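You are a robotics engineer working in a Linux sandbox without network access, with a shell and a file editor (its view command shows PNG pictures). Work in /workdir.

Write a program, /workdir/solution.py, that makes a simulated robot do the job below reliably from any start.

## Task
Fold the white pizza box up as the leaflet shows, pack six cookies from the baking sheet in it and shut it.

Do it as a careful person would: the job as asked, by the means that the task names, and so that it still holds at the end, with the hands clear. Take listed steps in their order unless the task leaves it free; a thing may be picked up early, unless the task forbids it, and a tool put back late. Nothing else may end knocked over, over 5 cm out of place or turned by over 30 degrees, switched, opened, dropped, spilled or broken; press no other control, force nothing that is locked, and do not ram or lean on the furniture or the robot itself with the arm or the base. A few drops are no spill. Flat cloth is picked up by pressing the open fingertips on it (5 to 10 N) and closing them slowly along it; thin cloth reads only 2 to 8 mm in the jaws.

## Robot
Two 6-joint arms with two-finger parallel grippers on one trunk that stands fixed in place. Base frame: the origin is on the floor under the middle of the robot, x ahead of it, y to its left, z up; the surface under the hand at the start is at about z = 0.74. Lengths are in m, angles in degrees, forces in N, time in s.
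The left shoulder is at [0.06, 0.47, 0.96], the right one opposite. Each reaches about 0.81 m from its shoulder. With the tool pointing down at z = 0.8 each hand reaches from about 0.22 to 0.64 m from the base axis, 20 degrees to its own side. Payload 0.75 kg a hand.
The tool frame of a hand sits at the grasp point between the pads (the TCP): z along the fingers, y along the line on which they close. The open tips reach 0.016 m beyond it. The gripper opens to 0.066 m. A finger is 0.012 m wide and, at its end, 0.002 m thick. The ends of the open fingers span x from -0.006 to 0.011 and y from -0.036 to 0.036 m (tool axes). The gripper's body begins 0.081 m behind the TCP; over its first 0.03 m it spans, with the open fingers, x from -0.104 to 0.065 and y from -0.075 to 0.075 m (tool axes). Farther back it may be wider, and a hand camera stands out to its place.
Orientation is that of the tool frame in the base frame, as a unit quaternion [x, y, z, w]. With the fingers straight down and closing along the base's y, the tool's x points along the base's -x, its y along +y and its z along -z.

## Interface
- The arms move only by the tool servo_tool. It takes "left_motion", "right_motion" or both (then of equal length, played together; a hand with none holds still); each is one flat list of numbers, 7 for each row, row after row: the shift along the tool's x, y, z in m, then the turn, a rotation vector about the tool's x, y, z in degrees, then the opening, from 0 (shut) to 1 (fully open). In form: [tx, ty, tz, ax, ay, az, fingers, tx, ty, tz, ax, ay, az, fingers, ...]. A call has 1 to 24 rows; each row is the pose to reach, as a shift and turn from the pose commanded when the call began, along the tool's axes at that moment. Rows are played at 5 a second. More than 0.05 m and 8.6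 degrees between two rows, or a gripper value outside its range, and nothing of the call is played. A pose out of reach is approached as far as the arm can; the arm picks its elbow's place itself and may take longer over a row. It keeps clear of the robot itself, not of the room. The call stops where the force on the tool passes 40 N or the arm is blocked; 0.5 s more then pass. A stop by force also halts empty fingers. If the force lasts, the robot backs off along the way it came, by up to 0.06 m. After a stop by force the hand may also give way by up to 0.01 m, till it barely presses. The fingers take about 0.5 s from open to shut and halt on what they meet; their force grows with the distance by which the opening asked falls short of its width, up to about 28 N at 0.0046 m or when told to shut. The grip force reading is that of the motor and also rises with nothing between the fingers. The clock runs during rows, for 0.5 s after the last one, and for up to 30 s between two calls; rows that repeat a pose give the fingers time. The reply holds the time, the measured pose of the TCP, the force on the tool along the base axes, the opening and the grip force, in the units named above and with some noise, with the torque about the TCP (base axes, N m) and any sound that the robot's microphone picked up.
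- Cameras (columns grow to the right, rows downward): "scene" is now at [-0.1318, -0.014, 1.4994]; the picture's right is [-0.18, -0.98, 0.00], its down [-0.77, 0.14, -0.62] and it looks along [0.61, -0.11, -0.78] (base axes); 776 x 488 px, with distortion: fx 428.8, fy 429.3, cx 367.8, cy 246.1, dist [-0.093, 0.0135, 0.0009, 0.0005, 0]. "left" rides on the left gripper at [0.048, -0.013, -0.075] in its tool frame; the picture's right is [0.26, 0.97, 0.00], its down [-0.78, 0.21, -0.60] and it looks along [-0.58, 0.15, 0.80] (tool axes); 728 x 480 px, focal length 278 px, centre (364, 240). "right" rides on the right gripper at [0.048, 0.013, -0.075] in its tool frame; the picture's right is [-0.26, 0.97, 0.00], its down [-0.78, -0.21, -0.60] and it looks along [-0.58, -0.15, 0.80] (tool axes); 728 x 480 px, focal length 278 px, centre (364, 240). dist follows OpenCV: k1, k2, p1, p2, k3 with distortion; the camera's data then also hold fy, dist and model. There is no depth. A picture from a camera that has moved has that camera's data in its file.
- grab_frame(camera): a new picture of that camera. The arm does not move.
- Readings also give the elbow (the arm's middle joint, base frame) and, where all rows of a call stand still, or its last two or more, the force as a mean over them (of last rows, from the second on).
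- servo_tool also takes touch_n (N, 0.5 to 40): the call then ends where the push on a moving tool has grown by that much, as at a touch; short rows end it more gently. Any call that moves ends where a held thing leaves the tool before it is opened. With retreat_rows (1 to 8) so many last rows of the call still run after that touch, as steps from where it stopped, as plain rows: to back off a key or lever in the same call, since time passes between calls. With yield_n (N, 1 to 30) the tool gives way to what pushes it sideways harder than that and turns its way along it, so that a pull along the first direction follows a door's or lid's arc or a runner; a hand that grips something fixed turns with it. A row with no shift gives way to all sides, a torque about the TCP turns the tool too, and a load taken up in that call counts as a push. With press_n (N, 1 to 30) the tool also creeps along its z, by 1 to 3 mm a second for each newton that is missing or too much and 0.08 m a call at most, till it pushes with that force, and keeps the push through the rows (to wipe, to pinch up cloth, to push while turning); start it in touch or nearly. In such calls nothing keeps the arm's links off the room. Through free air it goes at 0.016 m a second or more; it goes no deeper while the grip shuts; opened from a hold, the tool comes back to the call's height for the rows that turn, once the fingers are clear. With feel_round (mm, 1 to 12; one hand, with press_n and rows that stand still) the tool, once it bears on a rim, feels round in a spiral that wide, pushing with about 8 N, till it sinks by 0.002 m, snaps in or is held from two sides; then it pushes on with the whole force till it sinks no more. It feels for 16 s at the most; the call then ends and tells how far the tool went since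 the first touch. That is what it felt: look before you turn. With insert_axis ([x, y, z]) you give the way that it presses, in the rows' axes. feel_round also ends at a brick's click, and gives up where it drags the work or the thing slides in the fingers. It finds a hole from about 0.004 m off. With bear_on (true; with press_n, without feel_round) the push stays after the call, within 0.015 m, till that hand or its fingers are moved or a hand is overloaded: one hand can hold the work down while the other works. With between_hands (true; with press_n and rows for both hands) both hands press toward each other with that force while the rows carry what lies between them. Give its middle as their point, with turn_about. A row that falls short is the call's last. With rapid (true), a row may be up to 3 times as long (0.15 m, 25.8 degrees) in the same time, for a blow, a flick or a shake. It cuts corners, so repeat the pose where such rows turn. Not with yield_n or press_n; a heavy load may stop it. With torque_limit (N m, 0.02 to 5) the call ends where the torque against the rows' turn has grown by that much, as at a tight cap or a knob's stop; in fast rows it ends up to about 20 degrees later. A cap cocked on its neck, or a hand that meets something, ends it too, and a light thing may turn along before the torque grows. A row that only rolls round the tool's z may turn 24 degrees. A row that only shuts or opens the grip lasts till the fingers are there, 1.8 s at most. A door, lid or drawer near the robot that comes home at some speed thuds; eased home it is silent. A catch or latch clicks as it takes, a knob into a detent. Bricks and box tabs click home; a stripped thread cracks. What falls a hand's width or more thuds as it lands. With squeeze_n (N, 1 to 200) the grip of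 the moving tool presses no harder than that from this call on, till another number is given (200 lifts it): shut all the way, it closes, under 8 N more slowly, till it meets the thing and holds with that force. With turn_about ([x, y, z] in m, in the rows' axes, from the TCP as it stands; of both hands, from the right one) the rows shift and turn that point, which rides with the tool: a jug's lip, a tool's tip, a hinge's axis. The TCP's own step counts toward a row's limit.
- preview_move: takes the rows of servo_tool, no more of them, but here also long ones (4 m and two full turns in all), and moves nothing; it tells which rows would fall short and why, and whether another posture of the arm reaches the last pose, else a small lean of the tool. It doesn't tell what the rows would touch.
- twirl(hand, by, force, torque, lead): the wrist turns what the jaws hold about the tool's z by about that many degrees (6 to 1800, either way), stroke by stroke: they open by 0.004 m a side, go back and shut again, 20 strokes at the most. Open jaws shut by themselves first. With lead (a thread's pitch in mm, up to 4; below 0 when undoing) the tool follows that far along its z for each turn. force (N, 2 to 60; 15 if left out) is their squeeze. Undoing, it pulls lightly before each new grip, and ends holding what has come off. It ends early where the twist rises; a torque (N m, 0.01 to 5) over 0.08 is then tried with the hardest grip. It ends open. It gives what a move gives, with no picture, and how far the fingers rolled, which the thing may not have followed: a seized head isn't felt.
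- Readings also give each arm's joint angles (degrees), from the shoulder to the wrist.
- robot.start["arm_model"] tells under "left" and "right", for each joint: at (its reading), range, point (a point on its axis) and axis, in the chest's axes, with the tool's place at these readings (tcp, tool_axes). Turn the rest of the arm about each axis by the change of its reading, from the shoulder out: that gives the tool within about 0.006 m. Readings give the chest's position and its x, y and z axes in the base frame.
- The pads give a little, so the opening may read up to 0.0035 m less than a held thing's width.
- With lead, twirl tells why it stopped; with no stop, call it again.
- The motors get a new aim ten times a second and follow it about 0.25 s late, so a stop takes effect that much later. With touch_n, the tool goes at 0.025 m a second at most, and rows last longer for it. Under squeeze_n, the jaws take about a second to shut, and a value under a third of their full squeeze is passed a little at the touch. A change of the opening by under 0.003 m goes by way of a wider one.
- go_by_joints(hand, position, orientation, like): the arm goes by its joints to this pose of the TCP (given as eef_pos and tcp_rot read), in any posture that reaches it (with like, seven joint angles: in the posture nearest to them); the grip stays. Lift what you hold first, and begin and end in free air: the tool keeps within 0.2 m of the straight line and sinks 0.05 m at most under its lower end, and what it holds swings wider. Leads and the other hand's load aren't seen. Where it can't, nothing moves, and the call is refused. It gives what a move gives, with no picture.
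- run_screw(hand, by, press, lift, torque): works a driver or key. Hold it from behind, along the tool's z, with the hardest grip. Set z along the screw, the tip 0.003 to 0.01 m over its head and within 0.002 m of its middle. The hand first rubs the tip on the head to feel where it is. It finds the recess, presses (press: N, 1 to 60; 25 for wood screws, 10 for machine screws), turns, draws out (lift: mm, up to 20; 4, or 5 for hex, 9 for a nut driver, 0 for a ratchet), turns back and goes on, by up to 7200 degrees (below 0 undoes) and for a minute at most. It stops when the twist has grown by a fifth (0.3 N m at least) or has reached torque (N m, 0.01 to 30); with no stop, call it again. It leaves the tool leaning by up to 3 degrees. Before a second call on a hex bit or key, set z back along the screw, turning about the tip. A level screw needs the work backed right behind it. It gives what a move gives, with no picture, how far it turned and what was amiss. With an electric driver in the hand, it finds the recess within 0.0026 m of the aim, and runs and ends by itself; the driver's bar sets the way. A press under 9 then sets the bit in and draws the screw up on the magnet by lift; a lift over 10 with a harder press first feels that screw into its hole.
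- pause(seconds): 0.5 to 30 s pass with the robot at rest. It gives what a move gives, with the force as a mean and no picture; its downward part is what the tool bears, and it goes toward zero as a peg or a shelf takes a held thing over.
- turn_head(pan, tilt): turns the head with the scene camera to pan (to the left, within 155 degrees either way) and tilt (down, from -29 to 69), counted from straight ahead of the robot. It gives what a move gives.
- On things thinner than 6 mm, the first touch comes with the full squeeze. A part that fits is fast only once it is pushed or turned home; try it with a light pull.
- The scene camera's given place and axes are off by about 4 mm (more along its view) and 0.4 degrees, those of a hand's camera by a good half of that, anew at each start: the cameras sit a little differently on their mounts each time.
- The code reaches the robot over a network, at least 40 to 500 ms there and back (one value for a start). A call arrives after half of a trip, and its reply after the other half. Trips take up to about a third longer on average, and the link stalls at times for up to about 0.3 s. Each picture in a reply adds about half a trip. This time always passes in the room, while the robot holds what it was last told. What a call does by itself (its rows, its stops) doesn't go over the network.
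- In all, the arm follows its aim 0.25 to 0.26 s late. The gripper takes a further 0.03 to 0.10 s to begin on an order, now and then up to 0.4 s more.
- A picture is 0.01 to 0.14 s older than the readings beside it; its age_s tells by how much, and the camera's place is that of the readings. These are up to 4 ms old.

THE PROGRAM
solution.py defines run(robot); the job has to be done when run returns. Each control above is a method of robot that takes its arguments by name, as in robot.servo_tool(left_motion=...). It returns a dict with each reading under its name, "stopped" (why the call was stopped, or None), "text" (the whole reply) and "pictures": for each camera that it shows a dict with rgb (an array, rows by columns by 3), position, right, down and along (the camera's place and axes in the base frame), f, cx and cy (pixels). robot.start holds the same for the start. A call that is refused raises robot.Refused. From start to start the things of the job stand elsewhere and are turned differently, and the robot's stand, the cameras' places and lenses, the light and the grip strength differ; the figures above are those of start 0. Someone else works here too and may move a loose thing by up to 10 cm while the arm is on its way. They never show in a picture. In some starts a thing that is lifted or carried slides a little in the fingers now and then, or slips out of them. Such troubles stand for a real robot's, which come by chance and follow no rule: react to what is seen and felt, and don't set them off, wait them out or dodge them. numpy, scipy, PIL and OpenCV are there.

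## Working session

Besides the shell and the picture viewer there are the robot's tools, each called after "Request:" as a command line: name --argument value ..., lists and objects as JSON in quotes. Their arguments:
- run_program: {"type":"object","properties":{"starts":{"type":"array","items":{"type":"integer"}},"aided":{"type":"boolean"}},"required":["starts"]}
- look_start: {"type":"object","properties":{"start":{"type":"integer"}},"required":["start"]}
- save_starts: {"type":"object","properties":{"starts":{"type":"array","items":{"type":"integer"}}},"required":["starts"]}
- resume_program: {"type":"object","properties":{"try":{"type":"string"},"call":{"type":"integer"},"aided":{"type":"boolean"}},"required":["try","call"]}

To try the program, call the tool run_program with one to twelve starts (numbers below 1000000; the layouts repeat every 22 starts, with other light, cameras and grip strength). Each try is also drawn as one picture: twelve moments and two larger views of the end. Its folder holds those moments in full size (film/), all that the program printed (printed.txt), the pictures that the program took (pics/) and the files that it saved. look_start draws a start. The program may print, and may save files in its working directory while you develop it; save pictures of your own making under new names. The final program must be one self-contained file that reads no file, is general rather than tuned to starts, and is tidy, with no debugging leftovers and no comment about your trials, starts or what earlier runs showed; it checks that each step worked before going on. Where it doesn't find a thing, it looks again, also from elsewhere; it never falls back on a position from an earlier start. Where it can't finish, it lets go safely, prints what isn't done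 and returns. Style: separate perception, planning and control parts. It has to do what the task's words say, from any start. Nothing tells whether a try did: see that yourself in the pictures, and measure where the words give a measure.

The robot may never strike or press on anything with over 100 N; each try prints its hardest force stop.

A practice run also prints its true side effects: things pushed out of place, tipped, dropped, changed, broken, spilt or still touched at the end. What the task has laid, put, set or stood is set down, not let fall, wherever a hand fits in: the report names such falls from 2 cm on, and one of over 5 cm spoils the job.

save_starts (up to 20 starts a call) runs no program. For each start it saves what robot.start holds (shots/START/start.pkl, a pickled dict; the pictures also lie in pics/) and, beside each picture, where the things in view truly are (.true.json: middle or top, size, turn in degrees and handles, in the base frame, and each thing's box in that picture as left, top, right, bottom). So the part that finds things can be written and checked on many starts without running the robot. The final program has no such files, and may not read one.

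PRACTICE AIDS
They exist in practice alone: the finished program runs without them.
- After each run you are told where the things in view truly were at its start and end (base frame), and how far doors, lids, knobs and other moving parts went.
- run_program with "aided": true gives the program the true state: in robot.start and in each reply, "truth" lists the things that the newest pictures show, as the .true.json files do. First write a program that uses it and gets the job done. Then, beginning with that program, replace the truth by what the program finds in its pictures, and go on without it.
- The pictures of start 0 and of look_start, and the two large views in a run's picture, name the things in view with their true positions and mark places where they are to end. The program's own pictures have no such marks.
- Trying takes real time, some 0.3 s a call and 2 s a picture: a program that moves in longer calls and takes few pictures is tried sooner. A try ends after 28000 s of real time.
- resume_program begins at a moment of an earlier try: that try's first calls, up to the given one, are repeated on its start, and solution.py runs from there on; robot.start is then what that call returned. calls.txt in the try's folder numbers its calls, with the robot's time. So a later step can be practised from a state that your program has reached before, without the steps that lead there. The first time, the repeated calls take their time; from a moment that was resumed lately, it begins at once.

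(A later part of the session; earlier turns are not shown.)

```bash
cd /workdir && cat src/a_geometry.py src/c_control.py
```

```text
"""Fold the pizza box up, pack six cookies in it and shut it.

The parts are: geometry, perception, control, planning, and the steps of the job.
Lengths are in metres and angles in degrees, unless a name or a comment says mm.
"""
import contextlib
import copy
import functools
import itertools
import math
from collections import Counter, namedtuple

import cv2
import numpy as np
from scipy.optimize import least_squares
from scipy.spatial.transform import Rotation

# ============================================================================
# Geometry
# ============================================================================

MM = 1e-3
TABLE = 0.74
HALF_CARD = 1.5 * MM
COOKIE_RADIUS, COOKIE_HEIGHT = 0.025, 0.018
UP = np.array([0.0, 0.0, 1.0])
DOWN = np.diag([-1.0, 1.0, -1.0])       # the tool's axes with the fingers straight down
PLATE_EDGE, PLATE_TOP = 0.173, 0.84     # the plate that carries the arms overhangs the table


class Setback(Exception):
    """A step did not go as planned."""


def vec(*values):
    return np.array(values, float)


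def sin(angle):
    return np.sin(np.radians(angle))


def cos(angle):
    return np.cos(np.radians(angle))


def unit(v):
    v = np.asarray(v, float)
    return v / (np.linalg.norm(v, axis=-1, keepdims=True) + 1e-12)


def dot(a, b):
    return (a * b).sum(-1)


def cross(a, b):
    return a[..., [1, 2, 0]] * b[..., [2, 0, 1]] - a[..., [2, 0, 1]] * b[..., [1, 2, 0]]


def rot_x(angle):
    c, s = math.cos(math.radians(angle)), math.sin(math.radians(angle))
    return np.array([[1, 0, 0], [0, c, -s], [0, s, c]])


def rot_y(angle):
    c, s = math.cos(math.radians(angle)), math.sin(math.radians(angle))
    return np.array([[c, 0, s], [0, 1, 0], [-s, 0, c]])


def rot_z(angle):
    c, s = math.cos(math.radians(angle)), math.sin(math.radians(angle))
    return np.array([[c, -s, 0], [s, c, 0], [0, 0, 1]])


def turn(rotation_vector):
    return cv2.Rodrigues(np.radians(np.asarray(rotation_vector, float)))[0]


def turn_of(axes):
    return Rotation.from_matrix(axes).as_rotvec(degrees=True)


def tool_axes(fingers, closing):
    """The tool's axes, given where the fingers point and the line on which they close."""
    z = unit(fingers)
    y = unit(closing - z * dot(z, np.asarray(closing)))
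    return np.c_[cross(y, z), y, z]


# The blank in mm: the origin is the middle of the bottom, and y points to the lid.
# Each panel turns about a line through `hinge` and lies toward `heading` while flat.
Panel = namedtuple("Panel", "parent hinge heading length outline")


def both_halves(half):
    return half + [(-x, y) for x, y in reversed(half)]


def cut_blank():
    panels = {
        "bottom": Panel(None, (0, 0), 0, 0, both_halves([(96.5, -101.5), (96.5, 101.5)])),
        "front": Panel("bottom", (0, -101.5), -90, 48.2, both_halves([(97.7, -149.7), (97.7, -101.5)])),
        "rim": Panel("front", (0, -149.7), -90, 6.9, both_halves([(96, -156.6), (96, -149.7)])),
        "inner": Panel("rim", (0, -156.6), -90, 47, both_halves([(90.8, -203.6), (93.3, -156.6)])),
        "back": Panel("bottom", (0, 101.5), 90, 48.5, both_halves([(97, 101.5), (97, 150)])),
        "lid": Panel("back", (0, 150), 90, 192.5, both_halves([(92, 150), (92, 342.5)])),
        "flap": Panel("lid", (0, 342.5), 90, 40.9, both_halves([(89, 342.5), (75.8, 383.4)])),
    }
    side = [(96.5, -98), (144.6, -98), (144.6, 98), (96.5, 98)]
    front_ear = [(99, -98), (99, -158.8), (132.6, -158.8), (142.6, -140), (142.6, -98)]
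    back_ear = [(142.6, 98), (142.6, 135.7), (132.6, 155), (100, 155), (100, 98)]
    wing = [(92, 156.5), (103, 161.6), (113.5, 171), (123.5, 184.5), (132, 202), (132, 323), (92, 337)]
    for hand, s, heading in (("right", 1, 0), ("left", -1, 180)):
        def mirror(outline):
            return [(s * x, y) for x, y in outline[::s]]
        panels[hand + " side"] = Panel("bottom", (s * 96.5, 0), heading, 48.1, mirror(side))
        panels[hand + " front ear"] = Panel(hand + " side", (s * 120.8, -98), -90, 60.8, mirror(front_ear))
        panels[hand + " back ear"] = Panel(hand + " side", (s * 120.8, 98), 90, 57.6, mirror(back_ear))
        panels[hand + " wing"] = Panel("lid", (s * 92, 260), heading, 40, mirror(wing))
    return panels


PANELS = cut_blank()
NAMES = list(PANELS)
CREASES = NAMES[1:]


def ancestry(name):
    return [] if name == "bottom" else [name] + ancestry(PANELS[name].parent)


class Box:
    """Where the box lies on the table and how far each crease is bent."""

    def __init__(self, x, y, yaw, angles=None):
        self.x, self.y, self.yaw = x, y, yaw
        self.angles = dict.fromkeys(NAMES, 0.0) | (angles or {})
        self.middle = vec(x, y, TABLE + HALF_CARD)
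        self.axes = rot_z(yaw)
        self.known = {"bottom": (self.middle, self.axes)}

    def placed(self, x, y, yaw):
        return Box(x, y, yaw, self.angles)

    def bent(self, angles):
        return Box(self.x, self.y, self.yaw, self.angles | angles)

    def at(self, x, y, z):
        """A point given in mm along the bottom's axes."""
        return self.middle + self.axes @ vec(x, y, z) * MM

    def hinge(self, name):
        """A point on the panel's crease, and axes with x along the unbent panel and y along the crease."""
        panel = PANELS[name]
        origin, axes = self.frame(panel.parent)
        return origin + axes @ vec(*panel.hinge, 0) * MM, axes @ rot_z(panel.heading)

    def frame(self, name):
        """The origin and axes that take a point of the flat blank to where that panel has it now."""
        if name not in self.known:
            panel = PANELS[name]
            point, axes = self.hinge(name)
            axes = axes @ rot_y(-self.angles[name]) @ rot_z(-panel.heading)
            self.known[name] = point - axes @ vec(*panel.hinge, 0) * MM, axes
        return self.known[name]

    def frames(self):
        origins, axes = zip(*map(self.frame, NAMES))
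        return np.array(origins), np.array(axes)

    def point(self, name, x, y, z=0):
        """Where a point of a panel is, given in mm on the flat blank."""
        origin, axes = self.frame(name)
        return origin + axes @ vec(x, y, z) * MM

    def corners(self, name):
        return np.array([self.point(name, x, y) for x, y in PANELS[name].outline])

    def top(self):
        return max(self.corners(name)[:, 2].max() for name in NAMES)

    def local(self, point):
        """A point in mm along the bottom's axes."""
        return (point - self.middle) @ self.axes / MM

    def holds(self, point):
        return np.abs(self.local(point)[:2]).max() < 85


# ============================================================================
# Control
# ============================================================================

OPEN = 0.066
TIP = vec(0.003, 0, 0.016)      # the middle of the fingertips, from the TCP

# A pose of the fingertips. `press` is a downward force (N), borne `lever` from their middle along the jaws.
Pose = namedtuple("Pose", "tip axes opening press lever", defaults=(None, None, None))
Chain = namedtuple("Chain", "tip axes jacobian points")
Row = namedtuple("Row", "tip axes opening angles drift press lever")


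def shifted(pose, shift=0.0, **changes):
    return pose._replace(tip=pose.tip + shift, **changes)


def backed(pose, distance, **changes):
    return shifted(pose, -pose.axes[:, 2] * distance, **changes)


class Stopped(Setback):
    """The robot ended a move early."""


class Slipped(Stopped):
    """What the fingers held has left them."""


class Link:
    """The robot's controls and its newest readings."""

    def __init__(self, robot):
        self.robot = robot
        self.readings = dict(robot.start)

    def call(self, control, **arguments):
        try:
            reply = getattr(self.robot, control)(**arguments)
        except self.robot.Refused as refusal:
            raise Setback(f"{control} was refused: {refusal}") from None
        self.readings.update(reply)
        return reply

    def wait(self, seconds):
        self.call("pause", seconds=seconds)


class Joints:
    """Kinematics of one six-joint arm with a spherical wrist."""

    USED = [0, 1, 3, 4, 5, 6]
    UPPER_ARM, FOREARM, HAND = vec(0.0595, 0, 0.3), 0.3, vec(0, 0, 0.1997) + TIP

    def __init__(self, start, hand):
        model = start["arm_model"][hand]
        self.limits = np.array(model["range"])[self.USED]
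        self.shoulder = vec(*model["point"][1]) + start["chest position"]
        self.signs = vec(-1, 1, 1, -1, 1, -1) if hand == "left" else np.ones(6)

    def forward(self, angles):
        q = angles * self.signs
        waist = rot_z(q[0])
        elbow = self.shoulder + waist @ rot_y(q[1]) @ self.UPPER_ARM
        forearm = waist @ rot_y(q[1] + q[2])
        wrist = elbow + forearm[:, 2] * self.FOREARM
        rolled = forearm @ rot_z(q[3])
        axes = rolled @ rot_y(q[4]) @ rot_z(q[5])
        tip = wrist + axes @ self.HAND
        points = np.array([self.shoulder, self.shoulder, elbow, wrist - forearm[:, 2] * 0.1, wrist,
                           wrist + axes[:, 2] * 0.1047])
        lines = np.array([UP, waist[:, 1], waist[:, 1], forearm[:, 2], rolled[:, 1], axes[:, 2]])
        lines *= self.signs[:, None]
        return Chain(tip, axes, np.c_[cross(lines, tip - points), lines].T, points)

    def inverse(self, tip, axes, near=None):
        """The joint angles for a pose, and by how much they miss it."""
        x, y, z = tip - axes @ self.HAND - self.shoulder
        upper, fore = math.hypot(*self.UPPER_ARM), self.FOREARM
        kink = math.atan2(self.UPPER_ARM[0], self.UPPER_ARM[2])
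        wanted = math.hypot(x, y, z)
        span = min(max(wanted, 0.06), upper + fore - 1e-4)
        waist = math.degrees(math.atan2(y, x))
        shoulder = math.degrees(math.atan2(math.hypot(x, y), z) - kink
                                - math.acos((upper ** 2 + span ** 2 - fore ** 2) / (2 * upper * span)))
        elbow = math.degrees(kink + math.pi - math.acos((upper ** 2 + fore ** 2 - span ** 2) / (2 * upper * fore)))
        rest = (rot_z(waist) @ rot_y(shoulder + elbow)).T @ axes
        wrist = [math.atan2(rest[1, 2], rest[0, 2]), math.acos(min(1, rest[2, 2])), math.atan2(rest[2, 1], -rest[2, 0])]
        angles = vec(waist, shoulder, elbow, *map(math.degrees, wrist)) * self.signs
        if near is not None:
            angles[3::2] += 360 * np.round((near[3::2] - angles[3::2]) / 360)
        allowed = np.minimum(np.maximum(angles, self.limits[:, 0]), self.limits[:, 1])
        return allowed, abs(wanted - span) + math.radians(np.abs(allowed - angles).max())


# Balls (x, y, z, radius) that cover the shut hand, from the fingertips. The first eight are the fingers'.
HAND_BALLS = MM * np.array(
    [(0, s * y, -z, r) for s in (1, -1) for y, z, r in ((1, 6, 5), (4, 20, 9), (9, 40, 15), (11, 65, 21))]
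    + [(0, y, -112, 24) for y in (-55, -20, 20, 55)]
    + [(45, 0, -98, 24), (40, 0, -125, 25), (-45, 0, -128, 31), (-76, 0, -128, 31)]
    + [(0, 0, -165, 40), (0, 0, -216, 45)])
BLOCK_END = 15      # the ball at the end of the hand's back block, whose corners stand out of it


def balls(chain, opening):
    hand = HAND_BALLS.copy()
    hand[:8, 1] += np.sign(hand[:8, 1]) * opening / 2
    hand[:, :3] = chain.tip + hand[:, :3] @ chain.axes.T
    return np.r_[hand, np.c_[np.linspace(chain.points[3], chain.points[2], 6), np.full(6, 0.042)]]


class Arm:
    """Drives one arm so that its true fingertips follow a path, allowing for its errors, sag and give."""

    GIVE = vec(0.9, 0.2, 0.2, 0.8, 0.37, 3.0)           # degrees a joint gives per N m
    SAG = vec(0, 1.04, 0.7, 3.2, 2.56, 0)               # degrees per kg m of the arm's own weight
    LAG = vec(0.1, 0.11, 0.23, 0.14, 0.22, 0.16)        # degrees a joint trails by friction
    LAG_BY_LOAD = vec(0, 0.62, 0.18, 0, 0, 0)

    def __init__(self, link, hand):
        self.link, self.hand = link, hand
        self.believed = Joints(link.readings, hand)     # the arm as the robot reads it
        self.joints = copy.copy(self.believed)          # the arm in the scene camera's frame
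        self.errors = np.zeros(14)      # joint offsets, the camera's shift (mm) and turn, the shoulder's shift (mm)
        self.drift = np.zeros(6)        # the way each joint last went, from -1 to 1
        self.opening, self.press, self.lever = min(OPEN, self.width()), 0.0, 0.0
        self.parked = False
        (tip, axes), camera = self.read_pose(), given_pose(link.readings["pictures"][hand])
        self.mount = (camera[0] - tip) @ axes, axes.T @ camera[1]
        self.settle()

    def correct(self, errors):
        self.errors = errors
        self.joints.shoulder = self.believed.shoulder + vec(*errors[12:], 0) * MM

    def reading(self, name):
        return self.link.readings[f"{self.hand}_{name}"]

    def width(self):
        return self.reading("gripper_width")

    def read_pose(self):
        axes = Rotation.from_quat(self.reading("tcp_rot")).as_matrix()
        return self.reading("eef_pos") + axes @ TIP, axes

    def angles(self, picture=None):
        """The joint angles by the newest readings, or by the given place of the camera in a picture."""
        tip, axes = self.read_pose()
        if picture:
            position, axes = given_pose(picture)
            axes = axes @ self.mount[1].T
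            tip = position - axes @ self.mount[0]
        return self.believed.inverse(tip, axes, np.array(self.reading("joint angles"))[Joints.USED])[0]

    def true_pose(self):
        return Pose(*self.joints.forward(self.angles() + self.errors[:6])[:2])

    def aim(self):
        return Pose(*self.joints.forward(self.aimed + self.errors[:6])[:2])

    def camera_pose(self, angles, errors):
        tip, axes = self.believed.forward(angles + errors[:6])[:2]
        return (tip + axes @ (self.mount[0] + errors[6:9] * MM) + vec(*errors[12:], 0) * MM,
                axes @ self.mount[1] @ turn(errors[9:12]))

    def body(self, angles=None, opening=None):
        """Hand and forearm as balls, both where they truly are and where the robot believes them to be."""
        angles = self.aimed + self.errors[:6] if angles is None else angles
        opening = self.opening if opening is None else opening
        return np.array([balls(self.joints.forward(angles), opening),
                         balls(self.believed.forward(angles - self.errors[:6]), opening)])

    def outline(self):
        points = self.joints.forward(self.aimed).points
        return np.r_[self.body()[0], np.c_[np.linspace(points[1], points[2], 7), np.full(7, 0.05)]]

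    def settle(self):
        """Take where the arm has come to rest as the start of the next move."""
        self.aimed = self.angles()
        self.commanded = self.command_for(self.aimed, self.drift, 0, 0)

    def command_for(self, angles, drift, press, lever):
        chain = self.believed.forward(angles)
        lines, load = chain.jacobian[3:].T, np.zeros(6)
        for centre, count, mass in ((chain.points[2], 2, 0.6), (chain.points[4], 4, 1.0),
                                    (chain.tip - chain.axes[:, 2] * 0.116, 6, 1.06)):
            load[:count] -= mass * cross(lines[:count], centre - chain.points[:count])[:, 2]
        trail = self.SAG * load - drift * (self.LAG + self.LAG_BY_LOAD * np.abs(load))
        torques = chain.jacobian.T @ np.r_[press * UP, cross(chain.axes[:, 1] * lever, press * UP)]
        return self.believed.forward(angles - trail - self.GIVE * torques)[:2]

    def rows_for(self, poses, step, swing):
        here, grip = self.aim(), vec(self.opening, self.press, self.lever)
        angles, drift, offsets, rows = self.aimed, self.drift, self.errors[:6], []
        for pose in poses:
            goal = vec(*(old if new is None else new for old, new in zip(grip, pose[2:])))
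            twist = turn_of(here.axes.T @ pose.axes)
            count = int(max(math.dist(here.tip, pose.tip) / step, np.linalg.norm(twist) / swing)) + 1
            for share in np.arange(1, count + 1) / count:
                true, miss = self.joints.inverse(here.tip + (pose.tip - here.tip) * share,
                                                 here.axes @ turn(twist * share), angles + offsets)
                if miss > 2 * MM:
                    raise Setback(f"the {self.hand} arm cannot reach")
                opening, press, lever = goal if share == 1 else grip + (goal - grip) * share
                drift, angles = np.clip(drift + (true - offsets - angles) / 0.15, -1, 1), true - offsets
                if press > 3:
                    drift[1] = 1
                rows.append(Row(*self.command_for(angles, drift, press, lever), opening, angles, drift, press, lever))
            here, grip = pose, goal
        return self.playable(rows)

    def playable(self, rows):
        """Split rows that are too long, and merge steps of the jaws too small to be made directly."""
        (tip, axes), out = self.commanded, []
        for row in rows:
            twist = turn_of(axes.T @ row.axes)
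            count = int(max(math.dist(tip, row.tip) / 0.045, np.linalg.norm(twist) / 8.3)) + 1
            out += [row._replace(tip=tip + (row.tip - tip) * share, axes=axes @ turn(twist * share))
                    for share in np.arange(1, count + 1) / count]
            tip, axes = row[:2]
        opening, least = self.opening, 3.2 * MM
        for i, row in enumerate(out):
            last = out[-1].opening
            wanted = last if all(abs(later.opening - last) < least for later in out[i:]) else row.opening
            opening = wanted if abs(wanted - opening) >= least else opening
            out[i] = row._replace(opening=opening)
        return out

    def move(self, poses, step=0.03, swing=7, hold=1, **options):
        """Go through these poses in rows of at most `step` and `swing`, then stand for `hold` rows."""
        rows = self.rows_for(poses, step, swing)
        rows += rows[-1:] * hold
        self.parked = False
        for first in range(0, len(rows), 24):
            part = rows[first:first + 24]
            tip, axes = self.commanded
            motion = [float(value) for row in part
                      for value in (*(row.tip - row.axes @ TIP - tip + axes @ TIP) @ axes, *turn_of(axes.T @ row.axes),
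                                    np.clip(row.opening / OPEN, 0, 1))]
            reply = self.link.call("servo_tool", **{self.hand + "_motion": motion}, **options)
            self.commanded = part[-1][:2]
            self.opening, self.aimed, self.drift, self.press, self.lever = part[-1][2:]
            if reply["stopped"] or "short" in reply["text"]:
                self.commanded, self.aimed, self.press = self.read_pose(), self.angles(), 0.0
                reason = reply["stopped"] or f"the {self.hand} arm fell short"
                raise (Slipped if "left the tool" in reason else Stopped)(reason)
        if self.press == 0:
            self.settle()

    def reach(self, pose, **options):
        """Move to a pose, and once more if the hand came to rest beside it."""
        self.move([pose], **options)
        if math.dist(self.true_pose().tip, pose.tip) > 1.2 * MM:
            self.move([pose], **options)

    def push(self, poses, **options):
        """Move through poses in which the card may slide out from between the fingers."""
        for _ in range(3):
            with contextlib.suppress(Slipped):
                return self.move(poses, **options)
            poses = poses[-1:]

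    def overhead(self, tip, axes, height, near):
        """A point at this height over the tip, drawn in toward the shoulder if it is out of reach."""
        outward = unit(vec(*(tip - self.joints.shoulder)[:2], 0))
        for back in np.arange(0, 0.12, 0.01):
            point = vec(*tip[:2], max(tip[2], height)) - outward * back
            angles, miss = self.joints.inverse(point, axes, near)
            if miss < 1e-4 and angles[2] > min(22, near[2] - 1):
                break
        return point, angles

    def travel(self, pose, height, hold=1):
        """Rise to `height`, swing over by the joints, and come down to the pose."""
        here = self.aim()
        start, first = self.overhead(here.tip, here.axes, height, self.aimed + self.errors[:6])
        end, last = self.overhead(pose.tip, pose.axes, height, self.joints.inverse(pose.tip, pose.axes)[0])
        way = [Pose(start, here.axes)] if start[2] > here.tip[2] + 2 * MM else []
        count = int(np.abs(last - first).max() / 25) + 1
        for share in np.arange(1, count + 1) / count:
            angles = first + (last - first) * share
            tip, axes = self.joints.forward(angles)[:2]
            level = start[2] + (end[2] - start[2]) * share
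            way.append(Pose(self.overhead(tip, axes, level, angles)[0], axes, pose.opening))
        self.move(way + [pose], step=0.04, swing=8, hold=hold)

    def shut(self, squeeze=200, opening=0.0):
        """Close the jaws, wait until they stand still, and give their width."""
        self.move([self.aim()._replace(opening=opening)], hold=3, squeeze_n=squeeze)
        for _ in range(5):
            before = self.width()
            if before < 4 * MM:
                break
            self.link.wait(0.5)
            if before - self.width() < 0.6 * MM:
                break
        return self.width()

    def let_go(self, opening, distance):
        here = self.aim()._replace(opening=min(OPEN, max(opening, self.width() + 0.012)))
        self.move([here, here, backed(here, distance)], hold=0)

    def withdraw(self):
        """From wherever the hand is: stop pressing, open, and back away by the first way that works."""
        here = self.aim()._replace(press=0)
        opening = min(OPEN, self.width() + 0.02)
        for ways in ([shifted(here, UP * 4 * MM)], [shifted(here, UP * 4 * MM, opening=opening)],
                     [backed(here, 0.05), shifted(here, UP * 0.05), backed(here, 0.025)]):
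            for way in ways:
                try:
                    self.move([way], hold=2)
                    break
                except Setback:
                    continue
```

```bash
cd /workdir && cat devrun.py; cat lg2; cat mon2.py | head -40; cat t31.py
```

```text
import sys,os,re,time,pickle,traceback,glob;sys.path.insert(0,'/workdir')
import numpy as np,cv2
import job
from job import *
SH={'rs':'right side','ls':'left side','rfe':'right front ear','lfe':'left front ear','rbe':'right back ear','lbe':'left back ear','fw':'front','wt':'rim','iw':'inner','bw':'back','l':'lid','rlw':'right wing','llw':'left wing','lf':'flap'}
SN={v:k for k,v in SH.items()}
RESCUE=False
S=type('S',(),dict(n=0,clock=0,now={},cookies=[],film=False,job=None,rec=None,depth=0))
def log(*a):
    with open('log.txt','a') as f: f.write(f'{S.clock:4.0f} '+' '.join(map(str,a))+'\n')
def f1(v,d=0): return '['+' '.join(f'{x:.{d}f}' for x in v)+']'
_call=Link.call
def call(s,control,**k):
    S.n+=1;r=_call(s,control,**k);S.clock=r.get('clock',S.clock)
    if control=='grab_frame':
        for t in r.get('truth') or []:
            n=t['name'].replace('white pizza box','').strip();n=''.join(w[0] for w in n.split()) if 'pizza' in t['name'] else n
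            S.now[n or 'b']=t
        c=[np.array(t['centre']) for t in r.get('truth') or [] if t['name']=='cookie']
        if c: S.cookies=c
        p=r['pictures'][k['camera']];cv2.imwrite(f'p{S.n:04d}{k["camera"][0]}.jpg',p['rgb'][...,::-1],[1,92])
    snd=[l for l in r['text'].split('\n') if re.search('click|thud|sound|crack',l)]
    if snd: log('SOUND',' '.join(snd)[:120])
    if r.get('stopped'): log('STOP',r['stopped'][:150])
    elif 'short' in r['text']: log('SHORT',[l for l in r['text'].split('\n') if 'short' in l][0][:150])
    return r
Link.call=call
def truth_box(box):
    ang={SH[k]:t['now'] for k,t in S.now.items() if k in SH and 'now' in t};b=box.bent(ang);t=S.now.get('b')
    if t: b=b.placed(t['centre'][0],t['centre'][1],t['yaw']%360)
    return b,ang,t
def state(box,names=()):
    b,ang,t=truth_box(box);o=f'({box.x*1e3:.0f},{box.y*1e3:.0f},{box.yaw:.0f})'
    bad=False
    if t:
        e=[(box.x-b.x)*1e3,(box.y-b.y)*1e3,(box.yaw-b.yaw+180)%360-180];o+=f1(e)+(f't{t["tilt"]}' if t['tilt'] else '');bad=max(map(abs,e))>7
    for n in CREASES:
        d=box.angles[n]-ang[n] if n in ang else None
        if n in names or d is not None and abs(d)>4: o+=f' {SN[n]}={box.angles[n]:.0f}'+(f'/{ang[n]:.0f}' if n in ang else '')
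        bad|=d is not None and abs(d)>(25 if n in('rim','inner') else 12)
    return o,bad
_track=job.track
def track(views,box,guesses=(),give=3.):
    S.rec=dict(n=S.n,poses=[(v.position,v.axes,v.slack) for v in views],box=(box.x,box.y,box.yaw,box.angles),guesses=guesses,give=give,truth=dict(S.now),white=S.job.eyes.white)
    pickle.dump(S.rec,open(f'k{S.n:04d}.pkl','wb'));S.seen=_track(views,box,guesses,give);return S.seen
job.track=track
_look=Eyes.look
def look(e,arm=None,guesses=(),give=3.):
    S.now={};S.inn='';names=[n for o in guesses for n in o[0]];err=None
    try: seen=_look(e,arm,guesses,give)
    except Setback as x: err=x;seen=S.seen
    o,bad=state(seen.box,names)
    log(f' look#{S.n}{arm.hand[0] if arm else ""} m{seen.match:.2f}',o,*(['BAD'] if bad else []),*([f'ERR {err}'] if err else []),'|',S.inn)
    if RESCUE and S.now and(bad or err):
        e.box=truth_box(seen.box if not err else e.box)[0];return seen._replace(box=e.box)
    if err: raise err
    return seen
Eyes.look=look
def wrap(cls,name,before=None,after=None):
    f=getattr(cls,name)
    def g(s,*a,**k):
        if before: before(s,*a)
        r=f(s,*a,**k)
        if after: after(s,r,*a)
        return r
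    setattr(cls,name,g)
def opt(o): return re.sub(r'np.float64|[\' ]','',str(tuple(round(x,3) if isinstance(x,float) else SN.get(x,x) if isinstance(x,str) else x for x in o)))
wrap(Job,'persist',lambda j,what,*a:log('##',what))
wrap(Job,'approach',lambda j,p,*a:log(' plan',getattr(p.build,'__name__','lean').replace('_poses',''),p.arm.hand[0],opt(p.option),f'c{p.cost:.0f}'))
def inn(c,angles,view):
    p,ax=c.arm.camera_pose(angles,c.arm.errors);tip=-c.arm.mount[0]@c.arm.mount[1]
    S.inn=f1((view.position-p+(view.axes-ax)@tip)*1e3)+f1(turn_of(view.axes@ax.T),1)
    if S.job.box.angles['left side']<1 and not c.taps: log(' sight',c.arm.hand[0],S.inn,f1(c.arm.errors[[0,1,2,3,4,5,12,13]],1))
wrap(Calibration,'sight',inn)
wrap(Calibration,'tap',lambda c,h:log(' tap',c.arm.hand[0],f'{(c.arm.true_pose().tip[2]-h)*1e3:.1f}',f1(c.arm.reading('force'))),lambda c,r,h:log('   ',f1(c.arm.errors,1)))
wrap(Eyes,'find_blank',None,lambda e,r:log(' blank',r,*([state(e.box)[0],len(e.cookies),len(e.strangers)] if r else [])))
wrap(Arm,'shut',None,lambda a,r,*x:log(f'  shut {a.hand[0]} {r*1e3:.1f}'))
def near(c): return f1(min((c-t-UP*.008 for t in S.cookies),key=np.linalg.norm)*1e3) if S.cookies else ''
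wrap(Eyes,'cookies_near',None,lambda e,r,v,top,span:log('  near',len(r),*([f1((r[0]-top)*1e3),'err',near(r[0])] if r else [])))
wrap(Eyes,'count_cookies',None,lambda e,r,v:log('  count',len(e.cookies),[f1(e.box.local(c)[:2]) for c in e.cookies if e.box.holds(c)]))
wrap(Job,'move_cookie',lambda j,t,top,p,s:log(' cookie',t.arm.hand[0],t.option,p.option,f'c{t.cost:.0f}/{p.cost:.0f}',f1(s[:2])))
wrap(Job,'seat',None,lambda j,r,arm,l,*a:log(f'  seat rise {l.rise*1e3:.1f} F{arm.reading("force")[2]:.0f}'))
for n in('raise_lid','sweep_lid','tuck_lid','anchor','scoop_front','roll_front'): wrap(Job,n,lambda j,*a,n=n:log(' >',n))
_move=Arm.move
def move(a,poses,*x,**k):
    try: _move(a,poses,*x,**k)
    finally:
        if S.lever:
            l=S.lever;t=a.true_pose();u=t.axes[:,1]*l.sense;B,A=((t.tip+s*u*(a.width()/2+MM)-l.origin)@l.axes*1e3 for s in(-1,1));v=u@l.axes
            S.now={};ex=''
            if poses[-1].press and poses[-1].opening<.06:
                S.job.link.call('grab_frame',camera=a.hand);b,ang,_=truth_box(S.job.box);ex=f'#{S.n} a{ang.get(S.name,-9):.1f} d{((b.middle-S.job.box.middle)@l.axes)[0]*1e3:.0f}'
            log(f'    L w{a.width()*1e3:.1f} t{np.degrees(np.arcsin(v[2])):.1f} B{f1(B[::2],1)} A{f1(A[::2],1)} F{f1(a.reading("force")@l.axes)} g{a.reading("grip_force"):.0f}',ex)
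        elif S.film:
            S.now={};S.job.link.call('grab_frame',camera='scene');n=S.n
            if S.film>1: S.job.link.call('grab_frame',camera='left')
            b,ang,t=truth_box(S.job.box)
            log(f'   #{n}',a.hand[0],f1(b.local(a.true_pose().tip)),'e',f1((b.local(a.true_pose().tip)-b.local(poses[-1].tip))),'F',f1(a.reading('force')@b.axes),f'w{a.width()*1e3:.0f}',f'({b.x*1e3:.0f},{b.y*1e3:.0f},{b.yaw:.0f})',' '.join(f'{SN[n]}={ang[n]:.0f}' for n in S.watch if n in ang))
Arm.move=move
S.lever=None
_stroke=Job.stroke
def stroke(j,arm,l,name):
    S.lever=l if l.angle<3 else None;S.name=name
    try: _stroke(j,arm,l,name)
    finally: S.lever=None
Job.stroke=stroke
def film(n,*w): S.film=n;S.watch=w
LID='back','lid','flap','left wing','right wing'
wrap(Job,'sweep_lid',lambda j:film(1,*LID));wrap(Job,'tuck_lid',lambda j,f:film(2,*LID));wrap(Job,'stand_clear',lambda j:film(0));wrap(Job,'park',lambda j,a:film(0))
wrap(Job,'pinch',None,lambda j,r,*a:film(2,'front','rim','inner','left side','right side') if any(f.name=='roll_front' for f in traceback.extract_stack()) else 0)
wrap(Job,'roll_front',None,lambda j,r:film(0))
wrap(Job,'__init__',None,lambda j,r,*a:setattr(S,'job',j))
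def say(s): log('!!',s);print(s)
job.print=say
def run(robot):
    m=re.search(r'start(\d+)',os.getcwd());S.start=int(m.group(1)) if m else None
    if S.start is None:
        d={int(f.split('/')[-2]):np.abs(np.array(pickle.load(open(f,'rb'))['right_eef_pos'])-robot.start['right_eef_pos']).sum() for f in glob.glob('/workdir/shots/*/start.pkl')};S.start=min(d,key=d.get)
    log(os.getcwd(),S.start)
    for t in robot.start.get('truth') or []:
        if t['name']=='white pizza box': S.now['b']=t
    exec(open('/workdir/variant.py').read(),globals())
    t0=time.process_time()
    try: job.run(robot)
    except Exception: log(traceback.format_exc());print(traceback.format_exc()[-600:])
    log('end cpu',round(time.process_time()-t0),'calls',S.n)
#!/bin/bash
# lg2 RUN from_time to_time
for f in $(ls -d /workdir/runs/$1); do echo "== $f"; awk -v a=${2:-0} -v b=${3:-99999} '$1>=a && $1<=b' $f/log.txt | grep -v "${4:-seat rise\|sight [rl] \|^ *[0-9]*     \[}" | sed -E 's/stopped in //; s/\(the readings.*//; s/; the commanded.*//; s/ +/ /g; s/folding the //' | cut -c1-130; done
import sys,cv2,numpy as np,glob
# mon2.py RUN COLS SCALE crop(x,y,w,h|-) names
run=sorted(glob.glob('/workdir/runs/'+sys.argv[1]))[-1];cols=int(sys.argv[2]);sc=float(sys.argv[3]);ims=[]
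crop=None if sys.argv[4]=='-' else list(map(int,sys.argv[4].split(',')))
for n in sys.argv[5:]:
    fs=glob.glob(f'{run}/p{int(n):04d}?.jpg') if n.isdigit() else sorted(glob.glob(f'{run}/{n}'))
    for f in fs:
        im=cv2.imread(f);W,H=(crop[2:] if crop else (728,480))
        if crop and f[-5]=='s': im=im[crop[1]:crop[1]+H,crop[0]:crop[0]+W]
        im=cv2.resize(im,(int(W*sc),int(H*sc)),interpolation=cv2.INTER_AREA if im.shape[1]>W*sc else cv2.INTER_CUBIC)
        cv2.putText(im,f.split('/')[-1][:-4],(4,16),0,0.55,(0,255,255),2);ims.append(im)
ims+=[ims[0]*0]*(-len(ims)%cols)
cv2.imwrite('/workdir/v/a.png',np.vstack([np.hstack(ims[i:i+cols]) for i in range(0,len(ims),cols)]))
import re,glob,sys
for f in sorted(glob.glob(f'runs/{sys.argv[1]}/log.txt')):
    L=open(f).read().split('\n');plan='';out=[]
    for i,l in enumerate(L):
        if 'plan lever' in l: plan=' '.join(l.split()[3:5])
        if 'seat rise' in l and ' L ' in L[i-1]:
            rows=[x for x in L[i+1:i+4] if ' L ' in x]
            g=lambda x,k:re.search(k,x).group(1) if re.search(k,x) else '?'
            lk=[x for x in L[i:i+8] if 'look#' in x]
            out.append(f"{plan:18s} t{g(L[i-1],r' t(\S+)')} "+' | '.join(f"w{g(x,r' w(\S+)')} A{g(x,r'A\[\S+ (\S+)\]')} F{g(x,r'F\[(.*?)\]')} a{g(x,r' a(\S+)')}" for x in rows[1:])+' '+(g(lk[0],r'(\(.*?\))')+g(lk[0],r'((?:ls|rs|llw|rlw|lf)=\S+) \|') if lk else ''))
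    print(f);print('\n'.join(out[:7]))
```

```bash
cd /workdir && for s in 4 12; do echo "=== $s"; awk '/## folding the front wall/{f=1} /## folding the left wing/{f=0} f' runs/059_start$s/log.txt | sed -E 's/stopped in //; s/\(the readings.*//; s/; the commanded.*//; s/ +/ /g' | cut -c1-150 | head -64; done
```

```text
=== 4
 522 ## folding the front wall and locking it
 522 > scoop_front
 522 plan wall r (rs,0.06,1,3,0) c1
 528 look#283r m0.78 (383,-138,177)[-1 -3 -0] | [1 1 -1][-0.0 0.1 -0.2]
 532 shut r 1.9
 549 look#295l m0.78 (386,-137,176)[-2 -3 -0] fw=45/44 | [-0 3 -2][0.7 -0.3 0.3]
 549 > roll_front
 549 plan wall r (rs,0.055,1,-3,25) c2
 557 look#299r m0.74 (386,-137,176)[-2 -3 -0] | [1 -0 1][-0.2 -0.2 -0.1]
 561 shut r 2.0
 563 #303 r [98 57 21] e [-1 -1 -0] F [-1 -4 8] w2 (388,-134,176) fw=43 ls=80 rs=92
 563 look#305 m0.78 (386,-136,176)[-2 -2 -0] | 
 563 plan roll l (0,0.05,1,0) c1
 568 #307 l [52 -190 61] e [0 1 -2] F [-1 1 1] w12 (388,-134,176) fw=43 wt=1 iw=1 rs=92
 568 look#310l m0.73 (386,-137,176)[-2 -3 -0] | [-1 1 -0][0.3 -0.3 -0.1]
 573 #312 l [48 -118 82] e [-3 -4 0] F [3 -5 2] w30 (388,-134,176) fw=87 wt=4 iw=3 rs=92
 575 #315 l [48 -99 67] e [-3 1 4] F [3 -6 5] w60 (388,-134,176) fw=91 wt=29 iw=14 rs=92
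 578 #318 l [48 -85 43] e [-3 3 4] F [2 -4 7] w60 (388,-134,176) fw=91 wt=65 iw=20 rs=92
 579 #321 l [56 -86 27] e [6 3 0] F [2 -2 5] w48 (387,-134,176) fw=90 wt=70 iw=49 rs=92
 582 #324 l [58 -89 19] e [7 2 -3] F [6 -5 4] w27 (387,-134,176) fw=88 wt=78 iw=71 rs=92
 584 #327 l [57 -97 19] e [3 -0 -4] F [6 -6 0] w9 (389,-137,175) fw=90 wt=71 iw=109 rs=92
 587 #330 l [59 -97 19] e [2 0 -1] F [4 0 -3] w9 (390,-138,174) fw=90 wt=71 iw=109 rs=92
 588 #333 r [97 58 22] e [-1 1 -0] F [-2 -1 -4] w2 (389,-139,174) fw=90 wt=71 iw=109 rs=92
 591 #336 r [110 80 59] e [1 -1 1] F [-2 -3 -2] w55 (402,-132,175) fw=90 wt=71 iw=109 rs=92
 591 look#339r m0.77 (401,-136,175)[-1 -4 0] wt=91/71 iw=89/109 rfe=94/90 | [1 0 -1][-0.4 -0.1 0.1]
 591 plan lock r (-0.07,30,15,1) c1
 595 #341 r [-65 -85 69] e [2 4 -2] F [4 3 1] w0 (405,-131,176) fw=90 wt=71 iw=110 ls=88 rs=91
 595 look#344r m0.75 (404,-135,176)[-1 -4 -0] wt=91/71 iw=89/110 rfe=94/90 | 
 598 #346 r [-71 -93 59] e [-1 -2 3] F [5 4 0] w0 (405,-131,176) fw=90 wt=71 iw=110 ls=88 rs=91
 600 #349 r [-69 -92 53] e [0 -0 -3] F [-5 -5 0] w0 (405,-131,176) fw=90 wt=71 iw=110 ls=88 rs=91
 601 #352 r [-69 -91 52] e [0 0 1] F [-0 1 11] w0 (405,-131,176) fw=90 wt=71 iw=109 ls=88 rs=91
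 603 #355 r [-69 -92 52] e [0 -0 1] F [2 2 18] w0 (405,-131,176) fw=90 wt=71 iw=109 ls=88 rs=91
 605 #358 r [-69 -91 51] e [0 0 -0] F [4 3 24] w0 (405,-131,176) fw=90 wt=79 iw=102 ls=89 rs=89
 607 SOUND heard: click, click
 607 #361 l [58 -96 20] e [-12 -5 1] F [2 -2 -0] w20 (405,-131,176) fw=90 wt=83 iw=96 ls=89 rs=89
 609 #364 l [57 -96 20] e [-0 0 0] F [-1 2 -1] w35 (405,-131,176) fw=90 wt=84 iw=95 ls=89 rs=89
 611 #367 r [-71 -32 84] e [-2 -0 3] F [-7 -4 -2] w0 (405,-131,176) fw=89 wt=85 iw=94 ls=89 rs=89
 614 #370 l [59 -98 81] e [1 -1 1] F [0 0 -2] w47 (405,-131,176) fw=89 wt=85 iw=94 ls=89 rs=89
 614 look#373l m0.71 (403,-134,176)[-2 -3 0] fw=88/89 wt=91/85 iw=88/94 rfe=94/90 | [-0 -0 1][-0.0 -0.1 0.2]
=== 12
 822 ## folding the front wall and locking it
 822 > scoop_front
 822 plan wall r (rs,0.06,1,3,0) c1
 829 look#429r m0.77 (356,-173,178)[-3 4 0] | [-0 0 0][-0.2 -0.2 -0.2]
 836 shut r 2.1
 855 look#442l m0.73 (357,-171,179)[-4 3 1] fw=46/44 | [0 -0 -1][0.4 -0.3 0.2]
 855 > roll_front
 855 plan wall r (ls,0.055,1,-3,25) c2
 869 look#447r m0.77 (357,-171,179)[-4 3 1] | [0 0 1][-0.1 -0.1 0.1]
 875 shut r 1.8
 877 #452 r [-93 51 22] e [-1 0 1] F [-3 -1 15] w2 (361,-175,179) fw=44 ls=92 rs=80
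 877 look#454 m0.73 (358,-172,179)[-3 3 -0] | 
 877 plan roll l (4,0.05,1,0) c4
 883 #456 l [58 -195 61] e [5 1 -3] F [-1 -0 1] w12 (361,-175,179) fw=44 wt=1 iw=1 ls=92
 883 look#459l m0.70 (358,-172,179)[-3 3 0] | [-1 1 0][0.2 0.0 -0.2]
 890 #461 l [48 -122 84] e [-5 -3 2] F [3 -5 1] w30 (361,-175,179) fw=88 wt=4 iw=3 ls=92 rs=80
 893 #464 l [48 -103 67] e [-5 1 4] F [2 -6 6] w61 (361,-175,179) fw=91 wt=30 iw=14 ls=92 rs=80
 896 #467 l [50 -92 45] e [-3 2 6] F [0 -4 6] w61 (361,-175,179) fw=91 wt=62 iw=20 ls=92 rs=84
 899 #470 l [70 -87 24] e [16 6 -3] F [3 -3 6] w48 (361,-175,179) fw=88 wt=77 iw=45 ls=92 rs=89
 903 #473 l [63 -95 20] e [6 1 -2] F [5 -4 3] w28 (362,-176,178) fw=88 wt=91 iw=57 ls=92 rs=89
 906 #476 l [62 -97 20] e [3 1 -2] F [5 -5 2] w18 (364,-174,177) fw=89 wt=93 iw=68 ls=92 rs=90
 909 #479 l [62 -97 20] e [2 0 0] F [4 -1 6] w18 (364,-174,177) fw=89 wt=92 iw=69 ls=92 rs=89
 912 #482 l [51 -95 24] e [-9 -3 -0] F [-4 10 -2] w37 (364,-174,177) fw=87 wt=83 iw=54 ls=92 rs=89
 914 #485 l [51 -95 19] e [-9 -3 2] F [-1 1 4] w36 (364,-174,177) fw=87 wt=83 iw=60 ls=92 rs=89
 917 #488 l [59 -94 14] e [-0 -2 -3] F [0 0 2] w37 (364,-174,177) fw=88 wt=84 iw=61 ls=92 rs=89
 920 #491 l [61 -97 16] e [2 1 -2] F [3 -5 -1] w19 (363,-174,177) fw=89 wt=86 iw=78 ls=92 rs=89
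 923 #494 l [61 -97 16] e [0 -0 -0] F [3 -5 -0] w19 (363,-174,177) fw=89 wt=84 iw=80 ls=92 rs=89
 925 shut l 18.1
 927 #498 l [60 -92 27] e [2 -0 3] F [-5 9 -1] w36 (363,-174,177) fw=86 wt=72 iw=59 ls=92 rs=88
 930 #501 l [59 -90 17] e [0 1 0] F [5 -4 3] w36 (363,-174,177) fw=86 wt=73 iw=67 ls=92 rs=88
 932 #504 l [59 -91 16] e [0 1 -0] F [4 -4 3] w36 (363,-174,177) fw=86 wt=74 iw=68 ls=92 rs=88
 935 #507 l [59 -99 15] e [-0 -2 -2] F [4 -5 -2] w15 (363,-173,177) fw=89 wt=76 iw=93 ls=92 rs=89
 938 #510 l [59 -99 15] e [-0 -0 0] F [3 -5 -0] w15 (363,-173,177) fw=89 wt=75 iw=95 ls=92 rs=89
 942 shut l 14.2
 942 !! folding the front wall and locking it: the inner wall did not roll in
 963 look#522 m0.68 (357,-172,178)[-3 2 0] fw=51 wt=51 iw=59 | 
 963 > roll_front
 963 plan wall r (ls,0.055,1,-3,25) c2
 970 look#525r m0.70 (357,-172,178)[-3 2 0] | [0 -1 1][-0.1 -0.1 0.2]
 977 shut r 2.2
 978 #530 r [-94 52 21] e [-1 -1 -0] F [-2 1 16] w2 (360,-174,178) fw=52 iw=59 ls=92 rs=81
 978 look#532 m0.66 (357,-171,179)[-3 3 1] | 
 978 plan roll l (4,0.05,1,0) c4
 985 #534 l [60 -137 74] e [5 -1 -0] F [-0 -1 1] w66 (361,-174,178) fw=52 wt=52 iw=59 ls=92 rs=81
 985 look#537l m0.64 (357,-171,179)[-4 3 1] rfe=100/88 BAD | 
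 992 #539 l [49 -89 40] e [-5 -2 8] F [7 -13 10] w38 (361,-175,178) fw=90 wt=46 iw=58 ls=92 rs=92
 995 #542 l [48 -88 38] e [-5 9 14] F [2 -6 15] w43 (361,-175,179) fw=89 wt=38 iw=70 ls=92 rs=92
 999 #545 l [48 -89 40] e [-5 10 19] F [-1 -0 20] w39 (361,-175,179) fw=88 wt=22 iw=90 ls=92 rs=92
1002 #548 l [49 -91 40] e [-5 10 19] F [-2 3 25] w37 (360,-174,178) fw=84 wt=21 iw=96 ls=92 rs=92
1005 STOP row 6 (left hand): the force on the tool passed its limit at 42 N 
1005 #551 l [49 -93 41] e [-5 7 21] F [-0 1 2] w38 (360,-173,178) fw=83 wt=46 iw=73 ls=92 rs=92
1005 !! folding the front wall and locking it: row 6 (left hand): the force on the tool passed its limit at 42 N 
1026 look#561 m0.70 (358,-169,178)[-3 3 0] fw=41 wt=50 iw=58 | 
1026 > roll_front
1026 plan wall r (ls,0.055,1,-3,25) c2
1033 look#564r m0.72 (357,-169,178)[-4 3 0] | [-0 -0 1][-0.0 -0.1 0.1]
1039 shut r 1.8
1041 #569 r [-93 51 21] e [0 -1 -0] F [-2 -2 10] w2 (361,-172,178) fw=42 iw=60 ls=92 rs=80
1041 look#571 m0.69 (358,-170,178)[-3 2 0] | 
1041 plan roll l (4,0.05,1,0) c4
1047 #573 l [51 -144 79] e [-2 3 3] F [0 1 2] w66 (361,-172,178) fw=42 wt=47 iw=60 ls=92 rs=80
1047 look#576l m0.66 (358,-169,178)[-3 3 0] rfe=94/83 | [-0 -3 1][0.0 0.0 -0.1]
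1054 #578 l [49 -87 40] e [-4 -2 6] F [5 -11 10] w40 (361,-172,178) fw=90 wt=43 iw=60 ls=92 rs=92
1057 #581 l [49 -86 39] e [-4 10 15] F [4 -8 18] w43 (361,-173,178) fw=90 wt=35 iw=70 ls=92 rs=92
```

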